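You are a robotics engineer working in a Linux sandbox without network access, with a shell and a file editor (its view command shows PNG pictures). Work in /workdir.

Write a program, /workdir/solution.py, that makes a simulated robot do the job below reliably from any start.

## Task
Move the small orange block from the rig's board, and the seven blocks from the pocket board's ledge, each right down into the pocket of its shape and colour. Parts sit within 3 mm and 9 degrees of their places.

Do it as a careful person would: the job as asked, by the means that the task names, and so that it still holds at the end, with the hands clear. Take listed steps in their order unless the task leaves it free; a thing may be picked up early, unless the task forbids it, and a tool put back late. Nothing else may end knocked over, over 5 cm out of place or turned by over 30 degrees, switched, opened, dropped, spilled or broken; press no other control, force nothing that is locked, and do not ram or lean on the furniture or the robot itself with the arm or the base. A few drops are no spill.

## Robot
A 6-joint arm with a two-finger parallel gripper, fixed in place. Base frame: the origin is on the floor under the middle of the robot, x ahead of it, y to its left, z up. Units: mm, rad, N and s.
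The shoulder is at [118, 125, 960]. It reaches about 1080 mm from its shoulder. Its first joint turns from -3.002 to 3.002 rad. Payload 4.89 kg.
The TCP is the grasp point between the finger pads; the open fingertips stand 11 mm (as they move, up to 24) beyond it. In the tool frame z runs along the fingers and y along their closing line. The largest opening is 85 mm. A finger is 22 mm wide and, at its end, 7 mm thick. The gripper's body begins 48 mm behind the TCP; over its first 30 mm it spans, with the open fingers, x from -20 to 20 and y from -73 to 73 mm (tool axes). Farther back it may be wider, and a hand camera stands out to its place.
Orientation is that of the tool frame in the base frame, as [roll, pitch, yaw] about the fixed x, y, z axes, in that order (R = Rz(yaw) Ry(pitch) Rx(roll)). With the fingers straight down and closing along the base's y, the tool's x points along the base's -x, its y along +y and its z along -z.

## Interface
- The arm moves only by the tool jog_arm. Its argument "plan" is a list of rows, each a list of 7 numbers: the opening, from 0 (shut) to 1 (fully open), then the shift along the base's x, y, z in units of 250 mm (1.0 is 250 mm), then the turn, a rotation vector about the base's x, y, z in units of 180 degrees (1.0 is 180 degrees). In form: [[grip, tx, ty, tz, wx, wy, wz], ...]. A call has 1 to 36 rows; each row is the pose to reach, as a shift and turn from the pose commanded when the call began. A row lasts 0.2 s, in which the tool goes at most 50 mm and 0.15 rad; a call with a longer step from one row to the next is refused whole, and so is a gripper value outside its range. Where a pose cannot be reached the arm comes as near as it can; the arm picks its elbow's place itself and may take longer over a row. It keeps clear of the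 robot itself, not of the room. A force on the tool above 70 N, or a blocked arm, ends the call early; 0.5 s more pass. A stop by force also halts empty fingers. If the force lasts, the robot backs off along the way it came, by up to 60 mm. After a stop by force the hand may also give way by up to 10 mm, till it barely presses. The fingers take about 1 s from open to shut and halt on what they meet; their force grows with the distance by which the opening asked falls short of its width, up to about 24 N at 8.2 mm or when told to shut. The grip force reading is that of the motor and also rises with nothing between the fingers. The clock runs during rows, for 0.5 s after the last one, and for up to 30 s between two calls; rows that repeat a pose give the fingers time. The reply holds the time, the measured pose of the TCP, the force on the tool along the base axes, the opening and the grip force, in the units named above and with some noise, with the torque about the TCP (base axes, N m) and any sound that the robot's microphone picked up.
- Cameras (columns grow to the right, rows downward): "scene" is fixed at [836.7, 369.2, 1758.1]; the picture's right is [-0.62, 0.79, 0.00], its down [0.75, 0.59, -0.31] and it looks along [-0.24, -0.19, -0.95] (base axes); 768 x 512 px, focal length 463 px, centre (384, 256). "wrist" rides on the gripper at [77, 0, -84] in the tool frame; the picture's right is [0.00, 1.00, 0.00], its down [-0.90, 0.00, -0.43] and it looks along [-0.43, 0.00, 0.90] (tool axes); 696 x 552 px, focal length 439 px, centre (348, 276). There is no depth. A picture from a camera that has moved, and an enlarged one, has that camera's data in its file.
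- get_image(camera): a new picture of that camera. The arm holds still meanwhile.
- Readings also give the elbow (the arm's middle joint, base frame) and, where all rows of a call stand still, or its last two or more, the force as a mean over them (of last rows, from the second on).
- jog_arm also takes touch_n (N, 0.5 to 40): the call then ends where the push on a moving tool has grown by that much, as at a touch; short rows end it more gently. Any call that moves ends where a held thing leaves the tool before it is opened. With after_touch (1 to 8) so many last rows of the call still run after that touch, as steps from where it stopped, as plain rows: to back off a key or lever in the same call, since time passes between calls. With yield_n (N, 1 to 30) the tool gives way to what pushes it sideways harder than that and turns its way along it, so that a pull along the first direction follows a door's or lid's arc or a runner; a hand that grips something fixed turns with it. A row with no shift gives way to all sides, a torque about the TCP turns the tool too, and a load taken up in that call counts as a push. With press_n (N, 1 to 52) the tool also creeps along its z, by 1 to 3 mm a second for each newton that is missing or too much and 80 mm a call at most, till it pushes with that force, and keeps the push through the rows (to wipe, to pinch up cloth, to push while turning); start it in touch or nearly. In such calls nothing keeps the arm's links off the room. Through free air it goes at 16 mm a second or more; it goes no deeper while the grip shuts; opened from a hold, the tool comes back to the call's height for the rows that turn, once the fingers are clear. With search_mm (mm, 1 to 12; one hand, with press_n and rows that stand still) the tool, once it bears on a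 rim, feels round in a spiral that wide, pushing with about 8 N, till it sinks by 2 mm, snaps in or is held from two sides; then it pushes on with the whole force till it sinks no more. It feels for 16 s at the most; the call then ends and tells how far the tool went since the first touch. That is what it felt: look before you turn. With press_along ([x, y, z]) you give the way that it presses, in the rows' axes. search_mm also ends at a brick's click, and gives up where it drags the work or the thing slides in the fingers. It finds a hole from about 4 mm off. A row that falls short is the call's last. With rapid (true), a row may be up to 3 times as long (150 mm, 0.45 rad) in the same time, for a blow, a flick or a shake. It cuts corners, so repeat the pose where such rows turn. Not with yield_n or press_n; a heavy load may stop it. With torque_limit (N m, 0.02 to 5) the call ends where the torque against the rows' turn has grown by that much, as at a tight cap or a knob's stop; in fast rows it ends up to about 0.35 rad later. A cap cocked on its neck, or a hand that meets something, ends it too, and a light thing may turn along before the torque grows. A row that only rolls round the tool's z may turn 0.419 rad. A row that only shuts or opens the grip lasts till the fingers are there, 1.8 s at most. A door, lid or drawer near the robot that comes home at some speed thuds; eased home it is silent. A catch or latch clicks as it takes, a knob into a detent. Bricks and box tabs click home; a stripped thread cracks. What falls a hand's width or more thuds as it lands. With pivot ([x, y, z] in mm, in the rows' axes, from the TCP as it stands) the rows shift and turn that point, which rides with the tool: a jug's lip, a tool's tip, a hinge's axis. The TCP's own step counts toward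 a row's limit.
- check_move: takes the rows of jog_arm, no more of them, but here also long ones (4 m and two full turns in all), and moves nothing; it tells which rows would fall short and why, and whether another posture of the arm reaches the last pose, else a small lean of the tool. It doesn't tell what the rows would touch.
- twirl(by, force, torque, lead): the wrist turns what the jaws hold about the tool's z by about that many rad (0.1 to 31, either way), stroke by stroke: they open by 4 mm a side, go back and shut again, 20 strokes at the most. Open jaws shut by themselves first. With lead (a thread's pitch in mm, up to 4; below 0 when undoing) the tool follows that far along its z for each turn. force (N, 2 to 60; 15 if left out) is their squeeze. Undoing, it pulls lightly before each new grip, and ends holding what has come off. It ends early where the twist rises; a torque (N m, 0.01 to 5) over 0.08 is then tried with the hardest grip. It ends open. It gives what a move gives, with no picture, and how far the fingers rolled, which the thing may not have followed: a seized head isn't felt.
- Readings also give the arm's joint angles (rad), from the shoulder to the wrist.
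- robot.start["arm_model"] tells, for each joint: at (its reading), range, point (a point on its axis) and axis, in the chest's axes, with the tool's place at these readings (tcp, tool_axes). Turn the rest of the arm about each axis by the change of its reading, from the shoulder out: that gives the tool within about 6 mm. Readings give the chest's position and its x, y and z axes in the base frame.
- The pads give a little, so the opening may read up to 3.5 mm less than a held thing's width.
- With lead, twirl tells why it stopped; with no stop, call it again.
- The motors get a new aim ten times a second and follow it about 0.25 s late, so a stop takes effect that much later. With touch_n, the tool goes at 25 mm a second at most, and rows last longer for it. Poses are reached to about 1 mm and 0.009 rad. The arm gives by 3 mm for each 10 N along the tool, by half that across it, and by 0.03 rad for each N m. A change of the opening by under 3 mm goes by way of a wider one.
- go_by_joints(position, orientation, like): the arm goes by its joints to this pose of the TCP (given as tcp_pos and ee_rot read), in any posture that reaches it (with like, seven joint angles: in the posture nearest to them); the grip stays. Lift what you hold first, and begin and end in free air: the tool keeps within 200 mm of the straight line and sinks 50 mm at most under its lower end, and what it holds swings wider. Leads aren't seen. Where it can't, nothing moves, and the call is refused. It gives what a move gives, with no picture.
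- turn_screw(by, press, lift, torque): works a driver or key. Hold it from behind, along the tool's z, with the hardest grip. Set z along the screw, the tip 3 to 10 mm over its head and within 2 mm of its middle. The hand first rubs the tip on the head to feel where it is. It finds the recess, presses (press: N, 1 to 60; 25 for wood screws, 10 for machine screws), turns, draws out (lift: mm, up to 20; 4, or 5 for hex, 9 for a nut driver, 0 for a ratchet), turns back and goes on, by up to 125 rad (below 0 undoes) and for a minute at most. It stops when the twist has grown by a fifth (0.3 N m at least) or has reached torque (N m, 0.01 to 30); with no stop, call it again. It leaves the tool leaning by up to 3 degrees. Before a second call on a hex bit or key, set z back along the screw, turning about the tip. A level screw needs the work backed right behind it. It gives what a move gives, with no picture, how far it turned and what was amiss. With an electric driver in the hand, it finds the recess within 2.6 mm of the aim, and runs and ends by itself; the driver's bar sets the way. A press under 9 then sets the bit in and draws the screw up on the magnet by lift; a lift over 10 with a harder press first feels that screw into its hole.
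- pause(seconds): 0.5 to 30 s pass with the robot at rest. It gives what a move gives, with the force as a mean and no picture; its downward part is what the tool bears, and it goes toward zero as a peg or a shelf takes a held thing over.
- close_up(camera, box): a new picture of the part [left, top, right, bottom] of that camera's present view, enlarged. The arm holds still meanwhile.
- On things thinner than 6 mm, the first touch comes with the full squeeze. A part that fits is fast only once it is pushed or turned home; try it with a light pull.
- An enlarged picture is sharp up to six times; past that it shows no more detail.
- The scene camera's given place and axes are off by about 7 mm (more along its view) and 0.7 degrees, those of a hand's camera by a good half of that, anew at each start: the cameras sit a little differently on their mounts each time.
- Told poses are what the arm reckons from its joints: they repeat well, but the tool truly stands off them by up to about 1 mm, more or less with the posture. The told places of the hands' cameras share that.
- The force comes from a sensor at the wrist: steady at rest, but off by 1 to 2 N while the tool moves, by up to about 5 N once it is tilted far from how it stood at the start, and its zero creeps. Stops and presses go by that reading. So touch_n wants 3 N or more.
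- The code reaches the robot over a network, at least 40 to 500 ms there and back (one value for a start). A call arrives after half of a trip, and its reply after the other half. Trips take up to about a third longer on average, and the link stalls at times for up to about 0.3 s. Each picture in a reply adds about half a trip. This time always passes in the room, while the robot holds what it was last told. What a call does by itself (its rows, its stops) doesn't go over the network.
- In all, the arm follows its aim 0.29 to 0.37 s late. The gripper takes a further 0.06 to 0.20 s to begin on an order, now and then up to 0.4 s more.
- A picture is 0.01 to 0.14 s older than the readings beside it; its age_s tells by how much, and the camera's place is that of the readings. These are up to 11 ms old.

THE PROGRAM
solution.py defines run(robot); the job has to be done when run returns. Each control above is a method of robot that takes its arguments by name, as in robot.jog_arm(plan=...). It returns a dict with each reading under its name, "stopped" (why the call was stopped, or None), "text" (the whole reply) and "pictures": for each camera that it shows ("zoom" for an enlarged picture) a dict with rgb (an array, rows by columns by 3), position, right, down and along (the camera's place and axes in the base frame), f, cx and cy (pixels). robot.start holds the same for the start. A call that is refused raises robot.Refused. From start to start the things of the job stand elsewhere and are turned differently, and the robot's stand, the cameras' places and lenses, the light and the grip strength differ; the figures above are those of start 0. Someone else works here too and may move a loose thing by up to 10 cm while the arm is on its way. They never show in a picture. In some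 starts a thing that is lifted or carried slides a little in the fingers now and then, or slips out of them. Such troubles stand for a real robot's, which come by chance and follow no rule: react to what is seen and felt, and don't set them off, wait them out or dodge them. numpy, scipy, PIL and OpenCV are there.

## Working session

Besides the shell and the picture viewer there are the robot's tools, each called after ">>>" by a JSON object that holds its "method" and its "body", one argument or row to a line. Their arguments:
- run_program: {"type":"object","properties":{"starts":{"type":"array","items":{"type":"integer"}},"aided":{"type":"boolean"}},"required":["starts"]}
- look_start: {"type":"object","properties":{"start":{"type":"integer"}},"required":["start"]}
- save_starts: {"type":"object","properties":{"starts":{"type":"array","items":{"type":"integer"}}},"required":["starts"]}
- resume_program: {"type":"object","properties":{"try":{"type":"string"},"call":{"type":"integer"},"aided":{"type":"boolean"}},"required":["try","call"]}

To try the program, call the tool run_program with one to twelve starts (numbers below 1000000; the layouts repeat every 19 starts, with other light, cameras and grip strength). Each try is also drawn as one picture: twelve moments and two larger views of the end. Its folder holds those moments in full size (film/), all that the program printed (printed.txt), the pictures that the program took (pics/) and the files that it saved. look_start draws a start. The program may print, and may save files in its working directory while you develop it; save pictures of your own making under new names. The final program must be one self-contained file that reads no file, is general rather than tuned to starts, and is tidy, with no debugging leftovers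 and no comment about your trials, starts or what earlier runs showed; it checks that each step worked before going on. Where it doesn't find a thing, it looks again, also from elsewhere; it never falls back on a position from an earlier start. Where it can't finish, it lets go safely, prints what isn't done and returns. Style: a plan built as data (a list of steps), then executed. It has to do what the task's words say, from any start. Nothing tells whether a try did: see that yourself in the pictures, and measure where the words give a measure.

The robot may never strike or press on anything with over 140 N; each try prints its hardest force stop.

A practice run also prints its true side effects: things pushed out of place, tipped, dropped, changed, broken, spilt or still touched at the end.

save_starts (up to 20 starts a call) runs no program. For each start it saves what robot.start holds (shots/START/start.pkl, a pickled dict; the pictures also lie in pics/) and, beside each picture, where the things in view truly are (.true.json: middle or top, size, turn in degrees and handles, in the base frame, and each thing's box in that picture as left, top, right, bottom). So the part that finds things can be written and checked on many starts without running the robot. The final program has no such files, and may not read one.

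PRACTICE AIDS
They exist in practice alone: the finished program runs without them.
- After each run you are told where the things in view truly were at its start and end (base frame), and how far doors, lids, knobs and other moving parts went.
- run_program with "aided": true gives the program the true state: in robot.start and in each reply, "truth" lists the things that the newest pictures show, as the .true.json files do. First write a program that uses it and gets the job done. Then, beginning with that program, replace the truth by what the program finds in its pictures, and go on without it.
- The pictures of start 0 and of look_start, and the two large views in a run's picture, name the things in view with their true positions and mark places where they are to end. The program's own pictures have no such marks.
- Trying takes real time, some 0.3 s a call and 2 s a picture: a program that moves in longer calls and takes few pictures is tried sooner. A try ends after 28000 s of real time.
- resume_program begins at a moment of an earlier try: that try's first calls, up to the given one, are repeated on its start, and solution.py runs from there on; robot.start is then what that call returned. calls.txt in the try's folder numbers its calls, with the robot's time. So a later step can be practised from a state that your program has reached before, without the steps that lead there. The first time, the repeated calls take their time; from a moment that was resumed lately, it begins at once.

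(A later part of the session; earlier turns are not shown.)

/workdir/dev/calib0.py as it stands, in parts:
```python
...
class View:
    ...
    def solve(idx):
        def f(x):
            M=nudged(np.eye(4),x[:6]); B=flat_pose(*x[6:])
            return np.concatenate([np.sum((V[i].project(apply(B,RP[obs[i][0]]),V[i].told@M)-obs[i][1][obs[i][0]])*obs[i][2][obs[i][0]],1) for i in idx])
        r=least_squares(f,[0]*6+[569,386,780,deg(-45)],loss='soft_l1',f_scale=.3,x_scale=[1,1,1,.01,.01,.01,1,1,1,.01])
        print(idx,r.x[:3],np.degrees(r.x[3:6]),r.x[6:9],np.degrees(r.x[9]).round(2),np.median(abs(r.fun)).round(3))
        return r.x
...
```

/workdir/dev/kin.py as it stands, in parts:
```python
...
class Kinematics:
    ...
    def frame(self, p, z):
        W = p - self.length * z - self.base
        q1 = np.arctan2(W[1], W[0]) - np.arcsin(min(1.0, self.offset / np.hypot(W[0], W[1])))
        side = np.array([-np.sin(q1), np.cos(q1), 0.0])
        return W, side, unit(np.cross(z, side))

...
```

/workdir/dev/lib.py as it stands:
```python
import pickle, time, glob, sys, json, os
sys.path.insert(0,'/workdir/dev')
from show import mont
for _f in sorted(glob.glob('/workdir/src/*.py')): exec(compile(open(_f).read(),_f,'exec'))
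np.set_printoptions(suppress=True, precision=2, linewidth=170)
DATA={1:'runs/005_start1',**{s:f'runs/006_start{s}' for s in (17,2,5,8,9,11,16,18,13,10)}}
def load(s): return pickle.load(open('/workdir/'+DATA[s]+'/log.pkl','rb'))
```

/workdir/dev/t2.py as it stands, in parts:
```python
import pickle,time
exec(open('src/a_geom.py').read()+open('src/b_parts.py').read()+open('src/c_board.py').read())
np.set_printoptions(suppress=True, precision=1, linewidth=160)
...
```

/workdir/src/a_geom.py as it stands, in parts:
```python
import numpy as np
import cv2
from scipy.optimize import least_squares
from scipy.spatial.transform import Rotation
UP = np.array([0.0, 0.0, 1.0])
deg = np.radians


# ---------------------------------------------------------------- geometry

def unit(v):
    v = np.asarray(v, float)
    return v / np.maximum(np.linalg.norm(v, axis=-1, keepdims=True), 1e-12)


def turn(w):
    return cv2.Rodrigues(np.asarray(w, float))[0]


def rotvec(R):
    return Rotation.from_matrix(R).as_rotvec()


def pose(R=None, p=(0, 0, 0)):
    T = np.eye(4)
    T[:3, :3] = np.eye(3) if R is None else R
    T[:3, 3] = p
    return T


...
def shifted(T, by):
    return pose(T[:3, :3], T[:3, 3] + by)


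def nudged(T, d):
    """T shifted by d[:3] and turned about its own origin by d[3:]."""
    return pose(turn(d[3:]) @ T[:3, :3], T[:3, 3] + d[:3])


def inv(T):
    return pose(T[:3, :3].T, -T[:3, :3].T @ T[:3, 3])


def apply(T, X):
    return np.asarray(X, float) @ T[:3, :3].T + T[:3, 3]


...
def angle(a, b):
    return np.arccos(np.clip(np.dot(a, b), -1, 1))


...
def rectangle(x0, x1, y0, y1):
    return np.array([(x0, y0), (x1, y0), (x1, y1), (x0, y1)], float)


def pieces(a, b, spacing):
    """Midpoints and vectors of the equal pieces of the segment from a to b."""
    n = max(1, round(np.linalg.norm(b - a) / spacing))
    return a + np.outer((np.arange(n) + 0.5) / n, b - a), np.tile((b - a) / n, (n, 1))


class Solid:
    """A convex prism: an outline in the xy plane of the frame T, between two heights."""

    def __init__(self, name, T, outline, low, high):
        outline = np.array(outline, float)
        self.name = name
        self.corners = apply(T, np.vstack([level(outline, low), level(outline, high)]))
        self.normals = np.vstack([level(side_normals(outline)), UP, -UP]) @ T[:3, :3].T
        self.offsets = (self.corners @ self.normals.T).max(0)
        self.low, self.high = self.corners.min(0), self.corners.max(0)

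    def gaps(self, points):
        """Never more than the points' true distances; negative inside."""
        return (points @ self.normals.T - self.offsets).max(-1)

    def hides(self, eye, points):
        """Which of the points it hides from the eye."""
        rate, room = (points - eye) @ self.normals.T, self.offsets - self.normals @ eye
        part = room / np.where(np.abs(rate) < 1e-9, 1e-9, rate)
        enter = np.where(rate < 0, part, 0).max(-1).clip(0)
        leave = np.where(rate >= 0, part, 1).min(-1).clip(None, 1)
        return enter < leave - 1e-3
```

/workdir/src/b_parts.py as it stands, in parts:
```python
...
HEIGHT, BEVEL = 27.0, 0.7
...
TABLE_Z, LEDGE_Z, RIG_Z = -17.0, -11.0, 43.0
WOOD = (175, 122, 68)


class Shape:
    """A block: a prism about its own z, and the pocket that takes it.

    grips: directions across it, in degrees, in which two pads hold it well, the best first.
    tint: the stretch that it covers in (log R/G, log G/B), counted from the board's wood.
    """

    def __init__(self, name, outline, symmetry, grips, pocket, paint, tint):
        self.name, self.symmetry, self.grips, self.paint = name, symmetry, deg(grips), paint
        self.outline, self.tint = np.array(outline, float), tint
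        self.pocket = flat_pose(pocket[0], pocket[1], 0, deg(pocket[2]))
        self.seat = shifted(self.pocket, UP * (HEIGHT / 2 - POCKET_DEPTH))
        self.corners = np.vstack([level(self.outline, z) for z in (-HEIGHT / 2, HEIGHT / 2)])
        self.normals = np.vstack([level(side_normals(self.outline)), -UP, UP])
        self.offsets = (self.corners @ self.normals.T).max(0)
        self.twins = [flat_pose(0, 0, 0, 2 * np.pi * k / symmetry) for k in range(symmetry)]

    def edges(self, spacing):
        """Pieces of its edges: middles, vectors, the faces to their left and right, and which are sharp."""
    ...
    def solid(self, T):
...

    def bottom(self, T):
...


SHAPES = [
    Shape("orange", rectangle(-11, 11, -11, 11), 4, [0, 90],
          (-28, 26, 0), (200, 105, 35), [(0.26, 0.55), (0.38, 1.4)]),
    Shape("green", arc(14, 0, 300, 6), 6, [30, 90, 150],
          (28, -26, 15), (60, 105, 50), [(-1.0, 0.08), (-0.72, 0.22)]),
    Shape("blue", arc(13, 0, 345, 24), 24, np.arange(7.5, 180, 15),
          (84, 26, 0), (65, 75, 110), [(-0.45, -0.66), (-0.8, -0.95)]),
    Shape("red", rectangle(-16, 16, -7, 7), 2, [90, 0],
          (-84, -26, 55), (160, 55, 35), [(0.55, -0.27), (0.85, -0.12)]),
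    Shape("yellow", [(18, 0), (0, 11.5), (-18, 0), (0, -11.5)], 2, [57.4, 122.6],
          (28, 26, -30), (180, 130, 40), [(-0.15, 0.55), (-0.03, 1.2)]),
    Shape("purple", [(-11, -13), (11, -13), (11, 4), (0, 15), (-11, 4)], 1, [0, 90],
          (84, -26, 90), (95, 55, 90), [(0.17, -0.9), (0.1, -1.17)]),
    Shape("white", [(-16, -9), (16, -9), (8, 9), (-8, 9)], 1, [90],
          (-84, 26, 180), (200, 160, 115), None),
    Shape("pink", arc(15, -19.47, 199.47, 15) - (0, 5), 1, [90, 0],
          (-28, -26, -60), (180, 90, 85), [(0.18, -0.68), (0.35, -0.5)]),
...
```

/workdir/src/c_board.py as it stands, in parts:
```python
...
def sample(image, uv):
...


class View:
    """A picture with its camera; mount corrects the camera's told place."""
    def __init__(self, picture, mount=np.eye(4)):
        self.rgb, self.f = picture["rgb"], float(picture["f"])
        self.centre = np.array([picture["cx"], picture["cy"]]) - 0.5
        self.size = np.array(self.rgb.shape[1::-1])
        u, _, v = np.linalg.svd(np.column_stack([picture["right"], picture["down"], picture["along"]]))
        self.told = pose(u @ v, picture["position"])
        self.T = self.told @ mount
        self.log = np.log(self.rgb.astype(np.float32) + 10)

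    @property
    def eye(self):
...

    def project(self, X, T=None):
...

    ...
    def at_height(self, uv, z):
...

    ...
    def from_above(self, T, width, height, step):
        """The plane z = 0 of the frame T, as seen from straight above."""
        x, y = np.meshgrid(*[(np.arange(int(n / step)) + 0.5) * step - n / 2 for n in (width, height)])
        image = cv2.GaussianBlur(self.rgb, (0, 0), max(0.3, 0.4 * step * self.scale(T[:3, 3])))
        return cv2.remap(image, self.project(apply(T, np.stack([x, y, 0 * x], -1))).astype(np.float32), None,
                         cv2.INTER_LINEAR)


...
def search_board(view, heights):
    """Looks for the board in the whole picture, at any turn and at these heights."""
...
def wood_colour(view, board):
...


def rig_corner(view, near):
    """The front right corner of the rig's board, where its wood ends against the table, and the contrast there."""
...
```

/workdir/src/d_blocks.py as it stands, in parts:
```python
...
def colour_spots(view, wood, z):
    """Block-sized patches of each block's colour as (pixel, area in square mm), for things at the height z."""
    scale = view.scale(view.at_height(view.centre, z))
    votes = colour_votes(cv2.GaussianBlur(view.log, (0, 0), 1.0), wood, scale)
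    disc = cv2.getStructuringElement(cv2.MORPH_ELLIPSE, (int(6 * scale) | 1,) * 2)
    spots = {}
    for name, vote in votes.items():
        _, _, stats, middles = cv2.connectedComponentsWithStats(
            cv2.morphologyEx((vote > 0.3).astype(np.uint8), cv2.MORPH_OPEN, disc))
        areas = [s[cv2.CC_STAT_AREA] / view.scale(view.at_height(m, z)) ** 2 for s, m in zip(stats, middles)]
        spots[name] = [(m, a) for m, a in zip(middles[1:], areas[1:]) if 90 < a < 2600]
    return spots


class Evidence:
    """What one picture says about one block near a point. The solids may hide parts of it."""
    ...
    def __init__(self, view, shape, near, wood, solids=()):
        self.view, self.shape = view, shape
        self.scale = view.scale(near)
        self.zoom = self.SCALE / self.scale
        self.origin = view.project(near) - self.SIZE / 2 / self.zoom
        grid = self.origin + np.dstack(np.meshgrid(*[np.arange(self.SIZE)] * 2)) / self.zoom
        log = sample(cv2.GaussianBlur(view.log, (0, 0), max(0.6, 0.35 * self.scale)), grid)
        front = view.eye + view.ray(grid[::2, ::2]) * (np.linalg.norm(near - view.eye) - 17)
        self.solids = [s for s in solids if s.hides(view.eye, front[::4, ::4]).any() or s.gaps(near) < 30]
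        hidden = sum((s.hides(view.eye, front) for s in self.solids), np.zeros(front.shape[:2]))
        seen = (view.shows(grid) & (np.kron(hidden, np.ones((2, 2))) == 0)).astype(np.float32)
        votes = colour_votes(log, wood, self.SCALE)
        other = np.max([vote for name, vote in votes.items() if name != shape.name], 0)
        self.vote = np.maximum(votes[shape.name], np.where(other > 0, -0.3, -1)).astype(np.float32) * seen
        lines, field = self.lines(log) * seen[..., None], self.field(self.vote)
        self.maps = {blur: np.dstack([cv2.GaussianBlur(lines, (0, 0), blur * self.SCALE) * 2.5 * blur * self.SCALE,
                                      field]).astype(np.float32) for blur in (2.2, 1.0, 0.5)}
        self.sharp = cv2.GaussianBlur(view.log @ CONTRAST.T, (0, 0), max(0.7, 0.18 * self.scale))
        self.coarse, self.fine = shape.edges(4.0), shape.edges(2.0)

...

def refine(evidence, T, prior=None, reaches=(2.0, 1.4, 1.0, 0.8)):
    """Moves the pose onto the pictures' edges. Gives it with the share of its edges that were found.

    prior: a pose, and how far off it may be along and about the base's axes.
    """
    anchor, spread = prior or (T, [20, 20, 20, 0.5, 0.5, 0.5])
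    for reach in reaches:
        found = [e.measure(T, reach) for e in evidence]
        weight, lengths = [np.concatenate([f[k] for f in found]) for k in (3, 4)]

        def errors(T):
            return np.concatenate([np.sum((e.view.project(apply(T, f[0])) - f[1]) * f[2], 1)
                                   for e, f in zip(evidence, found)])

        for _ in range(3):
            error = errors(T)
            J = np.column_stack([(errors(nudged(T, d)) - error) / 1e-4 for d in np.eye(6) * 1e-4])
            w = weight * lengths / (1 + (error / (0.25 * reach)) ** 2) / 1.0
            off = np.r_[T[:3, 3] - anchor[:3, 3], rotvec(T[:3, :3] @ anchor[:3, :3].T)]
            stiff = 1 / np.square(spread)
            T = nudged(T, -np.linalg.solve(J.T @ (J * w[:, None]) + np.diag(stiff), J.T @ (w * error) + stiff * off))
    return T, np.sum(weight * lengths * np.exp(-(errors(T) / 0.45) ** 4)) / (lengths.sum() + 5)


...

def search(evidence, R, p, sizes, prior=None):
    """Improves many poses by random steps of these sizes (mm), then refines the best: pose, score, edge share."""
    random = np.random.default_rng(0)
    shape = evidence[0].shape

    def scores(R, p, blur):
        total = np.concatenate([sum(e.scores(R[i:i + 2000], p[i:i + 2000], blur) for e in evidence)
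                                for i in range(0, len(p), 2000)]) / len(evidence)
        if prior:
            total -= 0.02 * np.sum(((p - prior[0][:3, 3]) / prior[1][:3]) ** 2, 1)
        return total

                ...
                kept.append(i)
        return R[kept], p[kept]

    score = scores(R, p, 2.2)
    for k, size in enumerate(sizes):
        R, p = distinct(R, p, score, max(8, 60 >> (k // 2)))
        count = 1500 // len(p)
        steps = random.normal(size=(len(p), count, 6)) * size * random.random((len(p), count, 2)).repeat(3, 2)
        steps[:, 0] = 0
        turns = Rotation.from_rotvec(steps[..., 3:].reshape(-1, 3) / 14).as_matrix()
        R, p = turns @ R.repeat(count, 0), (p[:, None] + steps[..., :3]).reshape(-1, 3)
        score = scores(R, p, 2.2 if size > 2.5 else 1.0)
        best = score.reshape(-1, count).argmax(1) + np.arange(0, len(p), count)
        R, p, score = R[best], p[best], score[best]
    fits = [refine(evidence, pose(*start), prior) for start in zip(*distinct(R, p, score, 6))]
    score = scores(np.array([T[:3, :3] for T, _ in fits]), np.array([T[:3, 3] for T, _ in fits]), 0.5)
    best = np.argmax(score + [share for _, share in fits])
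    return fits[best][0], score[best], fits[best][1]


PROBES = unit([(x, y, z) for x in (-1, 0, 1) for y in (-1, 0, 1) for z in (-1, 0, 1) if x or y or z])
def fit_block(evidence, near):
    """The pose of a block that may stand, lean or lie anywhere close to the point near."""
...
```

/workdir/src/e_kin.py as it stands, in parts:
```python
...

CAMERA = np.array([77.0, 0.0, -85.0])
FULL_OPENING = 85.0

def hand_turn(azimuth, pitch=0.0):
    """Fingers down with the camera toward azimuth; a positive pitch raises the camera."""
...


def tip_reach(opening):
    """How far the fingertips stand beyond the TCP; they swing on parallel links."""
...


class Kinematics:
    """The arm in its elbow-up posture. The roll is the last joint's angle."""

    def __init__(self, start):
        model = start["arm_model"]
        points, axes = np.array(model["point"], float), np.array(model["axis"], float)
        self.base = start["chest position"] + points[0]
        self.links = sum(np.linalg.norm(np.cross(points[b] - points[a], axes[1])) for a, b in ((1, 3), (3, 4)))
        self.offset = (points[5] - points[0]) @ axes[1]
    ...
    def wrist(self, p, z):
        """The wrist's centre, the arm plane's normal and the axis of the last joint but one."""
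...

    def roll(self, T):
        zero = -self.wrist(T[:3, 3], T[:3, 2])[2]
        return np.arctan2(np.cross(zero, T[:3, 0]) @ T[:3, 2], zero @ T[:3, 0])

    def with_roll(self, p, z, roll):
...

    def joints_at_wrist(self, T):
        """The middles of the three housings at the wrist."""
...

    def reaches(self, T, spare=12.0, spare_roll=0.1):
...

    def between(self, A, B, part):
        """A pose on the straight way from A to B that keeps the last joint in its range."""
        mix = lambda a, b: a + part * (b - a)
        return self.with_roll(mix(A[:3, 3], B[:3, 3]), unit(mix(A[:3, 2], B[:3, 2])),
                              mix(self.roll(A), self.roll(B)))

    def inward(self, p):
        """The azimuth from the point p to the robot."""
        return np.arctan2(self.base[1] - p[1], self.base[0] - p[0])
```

View /workdir/dev/v.png

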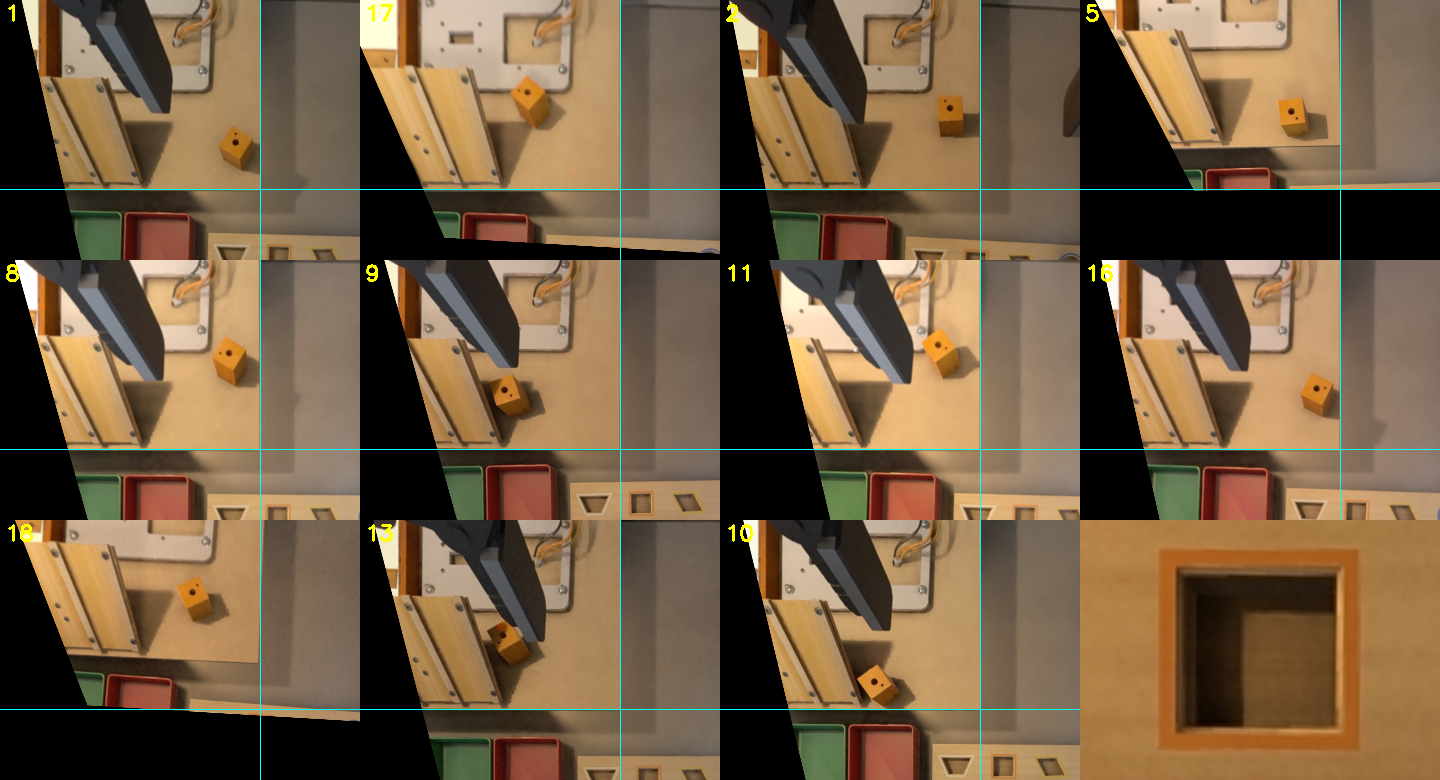

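```bash
cd /workdir; python - <<'E'
import re
p='src/c_board.py'; s=open(p).read()
s=s.replace('''        return cv2.remap(image, self.project(apply(T, np.stack([x, y, 0 * x], -1))).astype(np.float32), None,
                         cv2.INTER_LINEAR)''','''        return sample(image, self.project(apply(T, np.stack([x, y, 0 * x], -1))))''')
s=s.replace('''        self.log = np.log(self.rgb.astype(np.float32) + 10)
''','''        self.log = np.log(self.rgb.astype(np.float32) + 10)
        self.fingers = []
''')
open(p,'w').write(s)

p='src/d_blocks.py'; s=open(p).read()
s=s.replace('''        self.solids = [s for s in solids if s.hides(view.eye, front[::4, ::4]).any() or s.gaps(near) < 30]
''','''        self.solids = [s for s in [*solids, *view.fingers]
                       if s.hides(view.eye, front[::4, ::4]).any() or s.gaps(near) < 30]
''')
s=s.replace('''def refine(evidence, T, prior=None, reaches=(2.0, 1.4, 1.0, 0.8)):
    """Moves the pose onto the pictures' edges. Gives it with the share of its edges that were found.

    prior: a pose, and how far off it may be along and about the base's axes.
    """
    anchor, spread = prior or (T, [20, 20, 20, 0.5, 0.5, 0.5])
    for reach in reaches:''','''class Prior:
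    """An expected pose, and how far off it may be along (mm) and about (rad) the given axes."""

    def __init__(self, T, spread, axes=np.eye(3)):
        both = np.kron(np.eye(2), axes)
        self.T, self.root, self.stiffness = T, both * spread, both / np.square(spread) @ both.T

    def offsets(self, R, p):
        return np.concatenate([p - self.T[:3, 3], rotvec(R @ self.T[:3, :3].T)], -1)


def refine(evidence, T, prior=None):
    """Moves the pose onto the pictures' edges. Gives it with the share of its edges that were found."""
    prior = prior or Prior(T, [20, 20, 20, 0.5, 0.5, 0.5])
    for reach in (2.0, 1.4, 1.0, 0.8):''')
s=s.replace('''            w = weight * lengths / (1 + (error / (0.25 * reach)) ** 2) / 1.0
            off = np.r_[T[:3, 3] - anchor[:3, 3], rotvec(T[:3, :3] @ anchor[:3, :3].T)]
            stiff = 1 / np.square(spread)
            T = nudged(T, -np.linalg.solve(J.T @ (J * w[:, None]) + np.diag(stiff), J.T @ (w * error) + stiff * off))
''','''            w = weight * lengths / (1 + (error / (0.25 * reach)) ** 2)
            pull = prior.stiffness @ prior.offsets(T[:3, :3], T[:3, 3])
            T = nudged(T, -np.linalg.solve(J.T @ (J * w[:, None]) + prior.stiffness, J.T @ (w * error) + pull))
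''')
s=s.replace('''            total -= 0.02 * np.sum(((p - prior[0][:3, 3]) / prior[1][:3]) ** 2, 1)
''','''            off = prior.offsets(R, p)
            total -= 0.01 * np.sum(off @ prior.stiffness * off, 1)
''')
s=s.replace('''        steps[:, 0] = 0
        turns = Rotation.from_rotvec(steps[..., 3:].reshape(-1, 3) / 14).as_matrix()
''','''        steps = steps @ prior.root.T / 12 if prior else steps / (1, 1, 1, 14, 14, 14)
        steps[:, 0] = 0
        turns = Rotation.from_rotvec(steps[..., 3:].reshape(-1, 3)).as_matrix()
''')
s=s.replace('''    return fits[best][0], score[best], fits[best][1]
''','''    return Fit(fits[best][0], score[best], fits[best][1])
''')
s=s.replace('''def search(evidence, R, p, sizes, prior=None):
    """Improves many poses by random steps of these sizes (mm), then refines the best: pose, score, edge share."""''','''Fit = namedtuple("Fit", "T score share")


def search(evidence, R, p, sizes, prior=None):
    """Improves many poses by random steps of these sizes, then refines the best."""''')
s+='''

def fit_expected(evidence, prior):
    """The pose of a block that should be about where the prior has it."""
    steps = np.random.default_rng(0).normal(size=(1500, 6)) @ prior.root.T * np.linspace(0, 1.5, 1500)[:, None]
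    R = Rotation.from_rotvec(steps[:, 3:]).as_matrix() @ prior.T[:3, :3]
    return search(evidence, R, prior.T[:3, 3] + steps[:, :3], (5, 3, 2, 1), prior)
'''
s=s.replace('''    """Block-sized patches of each block's colour as (pixel, area in square mm), for things at the height z."""''','''    """Block-sized patches of each block's colour as (pixel, area in square mm), for things near the height z."""''')
s=s.replace('''    disc = cv2.getStructuringElement(''','''    free = np.ones(view.log.shape[:2], np.uint8)
    for finger in view.fingers:
        cv2.fillConvexPoly(free, cv2.convexHull(view.project(finger.corners).astype(np.int32)), 0)
    free = cv2.erode(free, np.ones((9, 9)))
    disc = cv2.getStructuringElement(''')
s=s.replace("cv2.morphologyEx((vote > 0.3).astype(np.uint8), cv2.MORPH_OPEN, disc))","cv2.morphologyEx((vote > 0.3) * free, cv2.MORPH_OPEN, disc))")
open(p,'w').write(s)

p='src/a_geom.py'; s=open(p).read()
s=s.replace("import numpy as np\nimport cv2\n","from collections import namedtuple\nfrom functools import lru_cache\n\nimport cv2\nimport numpy as np\n")
s=s.replace('''class Solid:''','''def distance(A, B):
    return np.linalg.norm(A[:3, 3] - B[:3, 3])


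def tilt(T):
    """The angle between the pose's z axis and the vertical, either way up."""
    return np.arccos(min(1.0, abs(T[2, 2])))


class Solid:''')
s+='''

class Obstacles:
    """Many solids, to be tested at once."""

    def __init__(self, solids):
        self.normals = np.vstack([s.normals for s in solids]).astype(np.float32)
        self.offsets = np.concatenate([s.offsets for s in solids]).astype(np.float32)[:, None]
        ends = np.cumsum([len(s.offsets) for s in solids])
        self.spans = [slice(end - len(s.offsets), end) for s, end in zip(solids, ends)]
        self.low, self.high = np.array([s.low for s in solids]), np.array([s.high for s in solids])

    def room(self, points, radii, most=15.0):
        """The least gap between any of these balls and any solid, up to most."""
        reach = np.reshape(radii, (-1, 1)) + most
        close = np.all((self.low < (points + reach).max(0)) & (self.high > (points - reach).min(0)), 1)
        points = points.T.astype(np.float32)
        for i in np.flatnonzero(close):
            span = self.spans[i]
            most = min(most, ((self.normals[span] @ points - self.offsets[span]).max(0) - radii).min())
        return most
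'''
open(p,'w').write(s)

p='src/b_parts.py'; s=open(p).read()
s=s.replace('''    grips: directions across it, in degrees, in which two pads hold it well, the best first.
''','''    pinches: directions across it, in degrees, in which two pads hold it, each with a cost.
''')
s=s.replace('''    def __init__(self, name, outline, symmetry, grips, pocket, paint, tint):
        self.name, self.symmetry, self.grips, self.paint = name, symmetry, deg(grips), paint''','''    def __init__(self, name, outline, symmetry, pinches, pocket, paint, tint):
        self.name, self.symmetry, self.pinches, self.paint = name, symmetry, pinches, paint''')
s=s.replace("4, [0, 90],","4, {0: 0, 90: 0},")
s=s.replace("6, [30, 90, 150],","6, {30: 0, 90: 0, 150: 0, 0: 30, 60: 30, 120: 30},")
s=s.replace("24, np.arange(7.5, 180, 15),","24, dict.fromkeys(np.arange(7.5, 180, 15), 0),")
s=s.replace("2, [90, 0],","2, {90: 0, 0: 8},")
s=s.replace("2, [57.4, 122.6],","2, {57.4: 0, 122.6: 0},")
s=s.replace("1, [0, 90],","1, {0: 0, 90: 15, 45: 25, 135: 25},")
s=s.replace("1, [90],","1, {90: 0, 0: 35},")
s=s.replace("1, [90, 0],","1, {90: 0, 0: 20, 12: 25, 168: 25},")
s=s.replace('''for k in range(symmetry)]
''','''for k in range(symmetry)]
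        self.wires = self.edges(4.0)[0]
''')
s=s.replace('''WOOD = (175, 122, 68)
''','''WOOD = (175, 122, 68)
END_OVER_END = np.diag([-1.0, 1, -1, 1])
''')
open(p,'w').write(s)

p='src/e_kin.py'; s=open(p).read()
s=s.replace("CAMERA = np.array([77.0, 0.0, -85.0])","CAMERA = np.array([76.8, 0.0, -84.4])")
s=s.replace("FULL_OPENING = 85.0","FULL_OPENING, PAD = 85.0, 11.0")
s=s.replace('''class Kinematics:''','''def finger_boxes(opening):
    """The fingers as (x0, x1, y0, y1, z0, z1) in the tool's frame."""
    tip, y = tip_reach(opening), opening / 2
    parts = ((PAD, 7, 8, 0), (PAD, 13.5, 47, 8), (13.5, 27, 62, 47))
    return [(-x, x, *sorted((side * y, side * (y + thick))), tip - back, tip - front)
            for x, thick, back, front in parts for side in (1, -1)]


def finger_solids(T, opening):
    return [Solid("finger", T, rectangle(*box[:4]), *box[4:]) for box in finger_boxes(opening)]


@lru_cache(None)
def hand_balls(opening):
    """Balls that cover the edges of the hand with a margin: middles in the tool's frame, and radii."""
    def wires(box, spacing):
        corners = np.array([(x, y, z) for x in box[:2] for y in box[2:4] for z in box[4:]], float)
        return np.vstack([corners] + [pieces(corners[i], corners[i | bit], spacing)[0]
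                                      for i in range(8) for bit in (1, 2, 4) if not i & bit])

    links = min(73, opening / 2 + 35)
    body = [(-20, 20, -links, links, -62, -45), (-20, 20, -73, 73, -95, -62),
            (-56, -31, -17, 17, -132, -88), (38, 100, -15, 15, -135, -88)]
    groups = [(wires(box, 4.0), 1.8) for box in finger_boxes(opening)] + [(wires(box, 12.0), 6.0) for box in body]
    groups += [(np.vstack([level(arc(38, 0, 340, 18), z) for z in range(-75, -200, -30)]), 8.0)]
    return np.vstack([g[0] for g in groups]), np.concatenate([np.full(len(p), r) for p, r in groups])


class Kinematics:''')
open(p,'w').write(s)
E
cat > src/f_world.py <<'E'


# ---------------------------------------------------------------- what stands on the bench

def bench_parts(board):
    """The pocket board and the fittings round it."""
    def box(name, x0, x1, y0, y1, high, low=TABLE_Z - 40):
        return Solid(name, board, rectangle(x0, x1, y0, y1), low, high)

    def tray(x0, x1, y0, y1):
        walls = [(x0, x0 + 4, y0, y1), (x1 - 4, x1, y0, y1), (x0, x1, y0, y0 + 4), (x0, x1, y1 - 4, y1)]
        return [box("tray", x0, x1, y0, y1, TABLE_Z + 2)] + [box("wall", *wall, 11) for wall in walls]

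    return [box("table", -900, 900, -345, 500, TABLE_Z), box("ledge", -276, 108, -104, -52, LEDGE_Z),
            box("board", -112, 112, -52, 52, 0), *tray(-204, -130, -36, 73), *tray(-281, -207, -36, 73),
            box("scale", 125, 292, -32, 190, 3), box("goods", -560, -410, -110, 10, 8),
            box("console", -800, -540, 30, 230, 75), box("gauges", 350, 640, -50, 10, 25)]


def rig_parts(corner):
    """The inspection rig, from the front right corner of its board's top."""
    def box(name, x0, x1, y0, y1, high, low=0.0):
        return Solid(name, corner, rectangle(x0, x1, y0, y1), low, high)

    sideways = corner @ pose(np.array([[0, 0, 1], [1, 0, 0], [0, 1, 0.0]]))
    return [box("rig", -360, 0, 0, 290, 0, -5), box("plinth", -335, -113, 7, 277, 0, TABLE_Z - RIG_Z),
            box("plate", -191, -47, 97, 187, 12), box("loom", -99, -23, 132, 277, 32),
            box("light box", -360, -193, 17, 287, 27),
            Solid("chute", sideways, [(4, 0), (11, 0), (67, 57), (60, 66), (2, 4)], -200, -115),
            box("mast", -460, -338, 57, 287, 427), box("boom", -400, -238, 57, 247, 427, 302)]


class World:
    """The fittings, the poses of the blocks that were measured, and leads to where the others may be."""

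    def __init__(self, board, corner):
        self.board, self.corner = board, corner
        self.poses, self.leads = {}, {shape: [] for shape in SHAPES}

    @property
    def fittings(self):
        return bench_parts(self.board) + rig_parts(self.corner)

    def solids(self, but=None):
        return self.fittings + [shape.solid(T) for shape, T in self.poses.items() if shape is not but]

    def obstacles(self, but=None):
        guesses = [Solid("guess", pose(None, leads[0]), arc(21, 0, 315, 8), -14, 16)
                   for shape, leads in self.leads.items() if leads and shape is not but and shape not in self.poses]
        return Obstacles(self.solids(but) + guesses)

    def spot(self, view, pixel):
        """Where the middle of a block is that shows at this pixel, and the name of what it is on."""
        floors = [s for s in self.fittings if s.name in ("rig", "scale", "board", "ledge", "tray", "table")]
        for floor in sorted(floors, key=lambda s: -s.high[2]):
            point = view.at_height(pixel, floor.high[2] + HEIGHT / 2)
            if floor.gaps(point - UP * HEIGHT / 2) < 3:
                return point, floor.name
        return point, None

    def seat_error(self, shape, T):
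        """How far a block at T is from its seat: sideways, upward (mm) and in tilt (rad)."""
        off = T[:3, 3] - (self.board @ shape.seat)[:3, 3]
        return np.linalg.norm(off[:2]), off[2], tilt(T)

    def is_seated(self, shape):
        return shape in self.poses and np.all(np.abs(self.seat_error(shape, self.poses[shape])) < (2.5, 1.6, deg(5)))
E
cat > src/g_grasp.py <<'E'


# ---------------------------------------------------------------- grasps and ways

Grasp = namedtuple("Grasp", "T width cost")
Stance = namedtuple("Stance", "T opening outside cost")
Move = namedtuple("Move", "shape start grasp pick goal place")
MOST_TILT, MOST_ROLL, BACK_OFF = deg(62), deg(36), 36.0


@lru_cache(None)
def side_grasps(shape, into_pocket):
    """Poses of the hand, in the block's frame, that pinch its sides from the upper end."""
    grasps = []
    for direction, cost in shape.pinches.items():
        across = np.array([np.cos(deg(direction)), np.sin(deg(direction)), 0])
        sideways = np.cross(across, UP)
        depth, side = level(shape.outline) @ across, level(shape.outline) @ sideways
        faces = [side[np.abs(depth - end) < 0.3] for end in (depth.min(), depth.max())]
        middle = (across * (depth.min() + depth.max())
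                  + sideways * (max(f.min() for f in faces) + min(f.max() for f in faces))) / 2
        width = np.ptp(depth)
        for sign, pitch, low, shift in product((1, -1), (0, 10, 20, 30, 40, 48, 55, 62), (12, 10, 8, 6, 16, 20), (0, 5)):
            lean = np.sin(deg(pitch))
            held = min(low, (PAD + shift) / max(lean, 0.01), 14)
            if shift and not pitch or into_pocket and (pitch > 40 or low + (PAD - shift) * lean > 12.8):
                continue
            for way in (1, -1) if pitch else (1,):
                R = np.column_stack([-sign * sideways, sign * across, -UP]) @ turn([0, way * deg(pitch), 0])
                tip = middle + UP * (HEIGHT / 2 - low) + R[:, 0] * way * shift
                grasps.append(Grasp(pose(R, tip - R[:, 2] * tip_reach(width)), width,
                                    cost + 3 * (14 - held) + 0.2 * shift + (0.5 if into_pocket else 0.1) * pitch))
    return grasps


@lru_cache(None)
def end_grasps():
    """Poses of the hand, in the block's frame, that pinch its two ends."""
    turns = [np.column_stack([np.cross(sign * UP, z), sign * UP, z])
             for z in level(arc(1, 0, 350, 36)) for sign in (1, -1)]
    return [Grasp(pose(R, R[:, 2] * (beyond - tip_reach(HEIGHT))), HEIGHT, 10 - 2 * beyond)
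            for R in turns for beyond in (5, 1, -3)]


class Planner:
    """Chooses grasps, views and ways that are in reach and keep clear of everything but one block."""

    def __init__(self, arm, world, shape=None):
        self.arm, self.kinematics, self.world, self.shape = arm, arm.kinematics, world, shape
        self.obstacles = world.obstacles(shape)

    def room(self, T, opening, load=None):
        """The gap round the hand at T, and round the block if that is held at the pose load."""
        if not self.kinematics.reaches(T):
            return -np.inf
        points, radii = hand_balls(round(opening))
        gap = min(self.obstacles.room(apply(T, points), radii),
                  self.obstacles.room(self.kinematics.joints_at_wrist(T), 62.0))
        return gap if load is None else min(gap, self.obstacles.room(apply(T @ load, self.shape.wires), 0.0))

    def way_out(self, T, opening, load=None):
        """A pose straight away from T, to which the hand gets without touching anything."""
        ways = [-T[:3, 2], unit(UP - T[:3, 2]), UP]
        for way in ways if load is None else ways[::-1]:
            steps = np.linspace(BACK_OFF, 0, 6, endpoint=False)
            if all(self.room(shifted(T, way * d), opening) > 0 for d in steps) and (load is None or all(
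                    self.obstacles.room(apply(shifted(T, way * d) @ load, self.shape.wires), 0.0) > -7 + d / 4
                    for d in steps)):
                return shifted(T, way * BACK_OFF)

    def stance(self, T, width, plays):
        """The opening at which the hand comes to T or leaves it; plays are the gaps to try, the best first."""
        if self.room(T, width) > 0:
            for rank, play in enumerate(plays):
                room = self.room(T, width + 2 * play)
                outside = self.way_out(T, width + 2 * play) if room > 0 else None
                if outside is not None:
                    return Stance(T, width + 2 * play, outside, 4 * rank + 3 * max(0, 3 - room))

    def best_move(self, T, grasps, goals, plays):
        """The cheapest move of the block at T; goals(grasp) gives the block's possible goals with their costs."""
        options = []
        for start in (T, T @ END_OVER_END):
            hands = start @ np.array([grasp.T for grasp in grasps])
            lean, roll = np.arccos(np.clip(-hands[:, 2, 2], -1, 1)), np.abs(np.arcsin(hands[:, 2, 1].clip(-1, 1)))
            options += [(grasps[i].cost + 25 * lean[i] ** 2 + 40 * roll[i], start, grasps[i])
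                        for i in np.flatnonzero((lean < MOST_TILT) & (roll < MOST_ROLL))]
        best, least = None, np.inf
        for cost, start, grasp in sorted(options, key=lambda option: option[0]):
            if cost >= least:
                break
            hand = start @ grasp.T
            pick = self.stance(hand, grasp.width, (9, 6, 4, 2.5))
            if pick is None or self.way_out(hand, grasp.width, inv(grasp.T)) is None:
                continue
            roll = self.kinematics.roll(hand)
            cost += pick.cost + 0.5 * abs(roll)
            for extra, goal in sorted(((extra + abs(self.kinematics.roll(goal @ grasp.T) - roll), goal)
                                       for extra, goal in goals(grasp)), key=lambda option: option[0]):
                if cost + extra >= least:
                    break
                place = self.stance(goal @ grasp.T, grasp.width, plays)
                if place and cost + extra + place.cost < least and self.kinematics.reaches(shifted(place.T, UP * 45)):
                    best, least = Move(self.shape, start, grasp, pick, goal, place), cost + extra + place.cost
        return best

    def into_pocket(self, T):
        seats = [(0, self.world.board @ self.shape.seat @ twin) for twin in self.shape.twins]
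        return self.best_move(T, side_grasps(self.shape, True), lambda grasp: seats, (5, 3.5, 2.5))

    def free_places(self, near):
        """The nearest points on the open table that are well away from the other blocks."""
        grid = apply(self.world.board, [(x, y, TABLE_Z) for x in range(-200, 161, 40) for y in (-170, -210, -250)])
        room = np.array([self.obstacles.room(point[None] + UP * 22, 0.0, 22.0) for point in grid])
        others = [T[:3, 3] for shape, T in self.world.poses.items() if shape is not self.shape]
        crowd = sum(np.maximum(0, 110 - np.linalg.norm(grid - point, axis=1)) for point in others)
        return grid[np.argsort(np.linalg.norm(grid - near, axis=1) + 5 * crowd + 100 * (22 - room))[:2]]

    def on_table(self, rests, near):
        """Goals for best_move that put the block on the table in one of these turns."""
        places = self.free_places(near)

        def goals(grasp):
            found = []
            for R in rests:
                hand = R @ grasp.T[:3, :3]
                if -hand[2, 2] > np.cos(MOST_TILT + 0.01) and abs(hand[2, 1]) < np.sin(MOST_ROLL):
                    found += [(25 * angle(hand[:, 2], -UP) ** 2 + 5 * k,
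                               pose(turn(UP * yaw) @ R, place - UP * self.shape.bottom(pose(R))))
                              for k, place in enumerate(places) for yaw in deg(np.arange(0, 360, 45))]
            return found
        return goals

    def stand_up(self, T):
        return self.best_move(T, side_grasps(self.shape, False), self.on_table([np.eye(3)], T[:3, 3]), (8, 5))

    def roll_over(self, T):
        """Lays a block on the open table, on a side from which it can be stood up."""
        sides, rests = self.shape.normals[:-2], []
        for side in sides[::max(1, len(sides) // 6)]:
            R = np.array([UP, np.cross(UP, side), -side])
            lying = pose(R, self.free_places(T[:3, 3])[0] - UP * self.shape.bottom(pose(R)))
            if any(self.stand_up(nudged(lying, [0, 0, 0, 0, 0, yaw])) for yaw in (0, np.pi / 2)):
                rests += [turn([lean, 0, 0]) @ R for lean in deg([0, -20, 20])]
        return self.best_move(T, end_grasps(), self.on_table(rests, T[:3, 3]), (8, 5))

    def views(self, target, reach, count, swing=0.0):
        """Poses of the hand that show the target well, from directions far apart."""
        solids = [s for s in self.world.solids(self.shape) if s.gaps(target) > 0]
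        marks, inward = target + 9 * PROBES + UP * 3, self.kinematics.inward(target)
        options = []
        for azimuth, pitch, off in product(range(-150, 151, 30), (0, -10, -20, -30, 15, 30), (28, 14)):
            R = hand_turn(inward + deg(azimuth) + swing, deg(pitch))
            ray = R @ (-np.sin(deg(off)), 0, np.cos(deg(off)))
            T = pose(R, target - reach * ray - R @ CAMERA)
            if self.kinematics.reaches(T, 20):
                hidden = np.any([s.hides(target - reach * ray, marks) for s in solids], 0).mean()
                cost = 0.1 * abs(abs(azimuth) - 30 * (count > 1)) + 0.3 * abs(pitch) + 0.4 * abs(off - pitch - 28)
                options.append((cost + 0.3 * (28 - off) + 60 * hidden, T, ray))
        chosen = []
        for _, T, ray in sorted(options, key=lambda option: option[0]):
            if all(angle(ray, other) > deg(24) for _, other in chosen) and self.room(T, FULL_OPENING) >= 12:
                chosen.append((T, ray))
                if len(chosen) == count:
                    break
        return sorted((T for T, _ in chosen), key=lambda T: abs(self.kinematics.roll(T) - self.kinematics.roll(self.arm.aim)))

    def way_to(self, goal, load=None):
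        """Poses to pass on the way from where the hand is to the goal."""
        start, opening = self.arm.aim, self.arm.opening
        ends = [(T, min(10, self.room(T, opening, load)) - 1) for T in (start, goal)]

        def slack(stops):
            least = np.inf
            for a, b in zip([start] + stops, stops + [goal]):
                for T in self.kinematics.leg(a, b, 12.0)[:-1]:
                    need = min([10] + [room for end, room in ends if distance(T, end) < 40])
                    least = min(least, self.room(T, opening, load) - need)
                    if least < -8:
                        return least
            return least

        top = max(start[2, 3], goal[2, 3])
        home = pose(hand_turn(self.kinematics.inward(self.world.board[:3, 3])), apply(self.world.board, (0, -100, 150)))
        routes = [[]] if abs(start[2, 3] - goal[2, 3]) < 15 or load is None else []
        for lift in (0, 20, 45, 80, 130):
            routes.append([shifted(T, UP * (top + lift - T[2, 3])) for T in (start, goal) if top + lift > T[2, 3] + 1])
            routes.append([shifted(T, -T[:3, 2] * (lift + 20)) for T in (start, goal)])
            routes.append([routes[-1][0], shifted(home, UP * lift), routes[-1][1]] if lift > 40 else routes[-1][:1])
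        best, most = None, -8
        for stops in routes:
            spare = slack(stops)
            if spare > most:
                best, most = stops, spare
            if most >= 0:
                break
        if best is None:
            raise Trouble("there is no free way for the hand")
        return best + [goal]
E
git mv 2>/dev/null; mv src/g_arm.py src/h_arm.py; python - <<'E'
p='/workdir/src/a_geom.py'; s=open(p).read()
s=s.replace("from functools import lru_cache\n","from functools import lru_cache\nfrom itertools import product\n")
s=s.replace('''deg = np.radians
''','''deg = np.radians


class Trouble(Exception):
    """A step did not go as planned."""
''')
open(p,'w').write(s)
p='/workdir/src/e_kin.py'; s=open(p).read()
a=s.index("    def between("); b=s.index("    def inward(")
s=s[:a]+'''    def leg(self, A, B, step):
        """Poses on the straight way from A to B that keep the last joint in its range; B is the last."""
        first, last = [np.r_[T[:3, 3], T[:3, 2], self.roll(T)] for T in (A, B)]
        count = int(np.ceil(max(distance(A, B) / step, abs(last[6] - first[6]) / 0.14, 1)))
        while True:
            poses = [self.with_roll(x[:3], unit(x[3:6]), x[6]) for x in np.linspace(first, last, count + 1)]
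            turned = max(np.arccos(min(1, (np.sum(a[:3, :3] * b[:3, :3]) - 1) / 2)) for a, b in zip(poses, poses[1:]))
            if turned < 0.14:
                return poses[1:]
            count = int(count * turned / 0.14) + 1

'''+s[b:]
s=s.replace('''        zero = -self.wrist(T[:3, 3], T[:3, 2])[2]
        return np.arctan2(np.cross(zero, T[:3, 0]) @ T[:3, 2], zero @ T[:3, 0])''','''        axis = self.wrist(T[:3, 3], T[:3, 2])[2]
        return np.arctan2(axis @ T[:3, 1], -axis @ T[:3, 0])''')
open(p,'w').write(s)
E
cat > src/h_arm.py <<'E'


# ---------------------------------------------------------------- moving and taking pictures

class Arm:
    """The robot's calls. Poses are in the frame in which the hand camera's place is told."""

    def __init__(self, robot):
        self.robot, self.reading = robot, robot.start
        self.kinematics = Kinematics(robot.start)
        self.opening = min(FULL_OPENING, robot.start["width"])
        self.mount, self.bias, self.holding = np.eye(4), np.zeros(3), None
        self.aim = self.T

    @property
    def T(self):
        return pose(Rotation.from_euler("xyz", self.reading["ee_rot"]).as_matrix(), self.reading["tcp_pos"] + self.bias)

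    @property
    def width(self):
        return self.reading["width"]

    def send(self, poses, **options):
        """Runs one row for each pose; tells whether the call ran to its end."""
        rows = [[self.opening / FULL_OPENING, *(T[:3, 3] - self.aim[:3, 3]) / 250,
                 *rotvec(T[:3, :3] @ self.aim[:3, :3].T) / np.pi] for T in poses]
        try:
            self.reading = self.robot.jog_arm(plan=np.array(rows).tolist(), **options)
        except self.robot.Refused as refusal:
            raise Trouble(f"a move was refused: {refusal}")
        if self.reading["stopped"]: print("      stop:", self.reading["stopped"], self.reading["width"], self.reading.get("sound"))  # dev
        self.aim = self.T if self.reading["stopped"] else poses[-1]
        if self.holding and self.width < self.holding / 2:
            raise Trouble("the block left the fingers")
        return not self.reading["stopped"]

    def move(self, goal, step=45.0):
        """A straight move through free air."""
        path = self.kinematics.leg(self.aim, goal, step) + [goal]
        for first in range(0, len(path), 36):
            if not self.send(path[first:first + 36]):
                raise Trouble("a move was stopped: " + self.reading["stopped"])
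        if distance(self.T, goal) > 6:
            raise Trouble("the hand did not get where it was sent")

    def creep(self, shift, touch, step):
        """A slow shift that ends at a touch of so many newtons; tells whether it touched."""
        count = int(np.clip(np.ceil(np.linalg.norm(shift) / step), 1, 35))
        path = [shifted(self.aim, shift * k / count) for k in range(1, count + 1)]
        return not self.send(path + path[-1:], touch_n=touch)

    def grip(self, opening):
        self.holding, self.opening = None, float(np.clip(opening, 0, FULL_OPENING))
        self.send([self.aim] * 2)

    def picture(self, target=None, zoom=3.0):
        """A picture from the hand's camera; with a target, an enlarged one round that point."""
        if target is None:
            picture = self.robot.get_image(camera="wrist")["pictures"]["wrist"]
        else:
            whole = View(self.robot.start["pictures"]["wrist"])
            camera = self.T @ self.lens @ self.mount
            half = whole.size / 2 / zoom
            middle = np.clip(whole.project(target, camera), half, whole.size - half)
            box = np.round(np.r_[middle - half, middle + half]).astype(int).tolist()
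            picture = self.robot.close_up(camera="wrist", box=box)["pictures"]["zoom"]
        view = View(picture, self.mount)
        change = view.told[:3, 3] - apply(self.T, CAMERA)
        self.bias, self.aim = self.bias + change, shifted(self.aim, change)
        view.fingers = finger_solids(self.T, max(self.width, self.holding or 0) + 0.6)
        return view

    @property
    def lens(self):
        start = self.robot.start
        hand = Rotation.from_euler("xyz", start["ee_rot"]).as_matrix()
        return pose(hand.T @ View(start["pictures"]["wrist"]).told[:3, :3], CAMERA)
E
cat > dev/t11.py <<'E'
# offline planner test on the 19 layouts from truth
from lib import *
class R: Refused=Exception
def setup(s):
    st=pickle.load(open(f'/workdir/shots/{s}/start.pkl','rb')); r=R(); r.start=st; arm=Arm(r)
    f=f'/workdir/dev/w{s}.pkl'
    if not os.path.exists(f):
        v=View(st['pictures']['scene']); B=search_board(v,[777])[1]; C=rig_corner(v,B@pose(None,(-50,90,RIG_Z)))[1]; pickle.dump((B,C),open(f,'wb'))
    return arm,pickle.load(open(f,'rb'))
if __name__=='__main__':
  for s in [int(a) for a in sys.argv[1:]] or DATA:
    arm,_=setup(s); D=load(s); B=D['board']; wood=wood_colour(View(D['log'][1]['pic'],D['mount']),B)
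    f=f'/workdir/dev/p{s}.pkl'
    if not os.path.exists(f):
        C=rig_corner(View(D['log'][7]['pic'],D['mount']),B@pose(None,(-50,90,RIG_Z)))[1]; P={}
        for sh in SHAPES:
            near=np.array([t for t in D['truth'] if sh.name in t['name'] and 'block' in t['name']][0]['centre'])
            P[sh.name]=fit_block([Evidence(View(l['pic'],D['mount']),sh,near,wood,World(B,C).solids()) for l in D['log'] if l['tag']==sh.name],near).T
        pickle.dump((C,P),open(f,'wb'))
    C,P=pickle.load(open(f,'rb')); W=World(B,C); W.poses={sh:P[sh.name] for sh in SHAPES}
    print('start',s,(inv(B)@C)[:2,3])
    for sh in sorted(SHAPES,key=lambda sh:tilt(W.poses[sh])>.2):
      for k in range(3):
        t0=time.time(); pl=Planner(arm,W,sh); T=W.poses[sh]; nv=len(pl.views(T[:3,3],180,2)); t1=time.time()
        for kind in ('into_pocket','stand_up','roll_over'):
            m=getattr(pl,kind)(T)
            if m: break
        if not m: print('  ',sh.name,'NO MOVE',time.time()-t0); break
        lean=lambda H:np.degrees(np.arcsin(H[2,0])).round()
        if kind!='into_pocket' or m.grasp.cost>7 or m.pick.cost>0 or m.place.cost>4 or nv<2:
            print('  ',sh.name,kind,f'views {nv} w{m.grasp.width:.0f} cost {m.grasp.cost:.0f} pick open {m.pick.opening-m.grasp.width:.0f} c{m.pick.cost:.0f} pitch {lean(m.pick.T)} roll {np.degrees(np.arcsin(m.pick.T[2,1])):.0f} place open {m.place.opening-m.grasp.width:.0f} c{m.place.cost:.0f} pitch {lean(m.place.T)} t {t1-t0:.2f} {time.time()-t1:.2f}')
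        W.poses[sh]=m.goal
        if kind=='into_pocket': break
E
python dev/t11.py
```

```text
start 1 [-53.03  90.92]
   red into_pocket views 2 w14 cost 6 pick open 18 c0 pitch -0.0 roll 0 place open 10 c4 pitch 0.0 t 0.12 0.03
start 17 [-32.01  90.63]
   orange into_pocket views 2 w22 cost 39 pick open 18 c3 pitch -40.0 roll -0 place open 10 c3 pitch -40.0 t 0.03 0.05
   red into_pocket views 2 w14 cost 6 pick open 18 c0 pitch -1.0 roll 1 place open 10 c4 pitch 0.0 t 0.12 0.02
start 2 [-31.39  97.98]
   red into_pocket views 2 w14 cost 6 pick open 18 c0 pitch -13.0 roll 10 place open 10 c4 pitch 0.0 t 0.12 0.02
start 5 [-49.  85.]
   orange into_pocket views 2 w22 cost 18 pick open 18 c0 pitch -10.0 roll 0 place open 10 c0 pitch -10.0 t 0.04 0.03
   red into_pocket views 2 w14 cost 6 pick open 18 c5 pitch 1.0 roll -0 place open 10 c4 pitch 0.0 t 0.13 0.04
   purple stand_up views 2 w28 cost 30 pick open 18 c1 pitch -43.0 roll 0 place open 16 c2 pitch 48.0 t 0.12 0.27
   pink into_pocket views 2 w30 cost 64 pick open 18 c6 pitch 60.0 roll -8 place open 10 c7 pitch -30.0 t 0.12 0.01
start 8 [-50.02  92.  ]
   orange into_pocket views 2 w22 cost 18 pick open 18 c0 pitch -9.0 roll -0 place open 10 c0 pitch -10.0 t 0.06 0.08
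   red into_pocket views 2 w14 cost 6 pick open 18 c0 pitch 0.0 roll -1 place open 10 c4 pitch 0.0 t 0.12 0.03
   white roll_over views 2 w27 cost 8 pick open 18 c2 pitch 16.0 roll -0 place open 16 c0 pitch -30.0 t 0.12 1.03
   white stand_up views 2 w32 cost 40 pick open 18 c4 pitch 39.0 roll 20 place open 16 c2 pitch -48.0 t 0.12 0.71
start 9 [-52.19  79.04]
   orange into_pocket views 2 w22 cost 28 pick open 18 c0 pitch 20.0 roll -0 place open 10 c3 pitch 20.0 t 0.09 0.04
   red into_pocket views 2 w14 cost 6 pick open 18 c0 pitch -1.0 roll 1 place open 10 c4 pitch 0.0 t 0.13 0.02
   white into_pocket views 2 w18 cost 12 pick open 18 c9 pitch -1.0 roll 1 place open 10 c0 pitch 0.0 t 0.14 0.09
start 11 [-78.04  91.27]
   orange into_pocket views 2 w22 cost 18 pick open 18 c0 pitch -10.0 roll 0 place open 10 c0 pitch -10.0 t 0.05 0.07
   red into_pocket views 2 w14 cost 6 pick open 18 c0 pitch 1.0 roll -0 place open 10 c4 pitch 0.0 t 0.12 0.02
   yellow into_pocket views 2 w19 cost 12 pick open 18 c0 pitch -1.0 roll 1 place open 10 c0 pitch 0.0 t 0.13 0.06
   blue stand_up views 2 w26 cost 4 pick open 18 c0 pitch -49.0 roll -0 place open 16 c0 pitch 40.0 t 0.12 0.69
start 16 [-50.89  86.97]
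   red into_pocket views 2 w14 cost 6 pick open 18 c0 pitch 1.0 roll -1 place open 10 c4 pitch 0.0 t 0.12 0.03
   white stand_up views 2 w32 cost 39 pick open 18 c0 pitch 49.0 roll -0 place open 16 c0 pitch -40.0 t 0.13 0.71
start 18 [-36.94  88.45]
   orange into_pocket views 2 w22 cost 18 pick open 18 c0 pitch -10.0 roll -0 place open 10 c0 pitch -10.0 t 0.04 0.07
   red into_pocket views 2 w14 cost 6 pick open 18 c0 pitch 1.0 roll -1 place open 10 c4 pitch 0.0 t 0.12 0.03
   yellow NO MOVE 0.89961838722229
start 13 [-62.  93.]
   orange into_pocket views 2 w22 cost 23 pick open 18 c3 pitch 20.0 roll 1 place open 10 c4 pitch 20.0 t 0.10 0.08
   red into_pocket views 2 w14 cost 6 pick open 18 c0 pitch -1.0 roll -0 place open 10 c4 pitch 0.0 t 0.12 0.01
   pink into_pocket views 2 w20 cost 6 pick open 18 c3 pitch -1.0 roll 0 place open 10 c4 pitch 0.0 t 0.13 0.02
start 10 [-55.92  80.95]
   orange into_pocket views 2 w22 cost 18 pick open 18 c2 pitch 10.0 roll 0 place open 10 c0 pitch 10.0 t 0.13 0.02
   red into_pocket views 2 w14 cost 6 pick open 18 c0 pitch 0.0 roll -1 place open 10 c4 pitch 0.0 t 0.12 0.02
```

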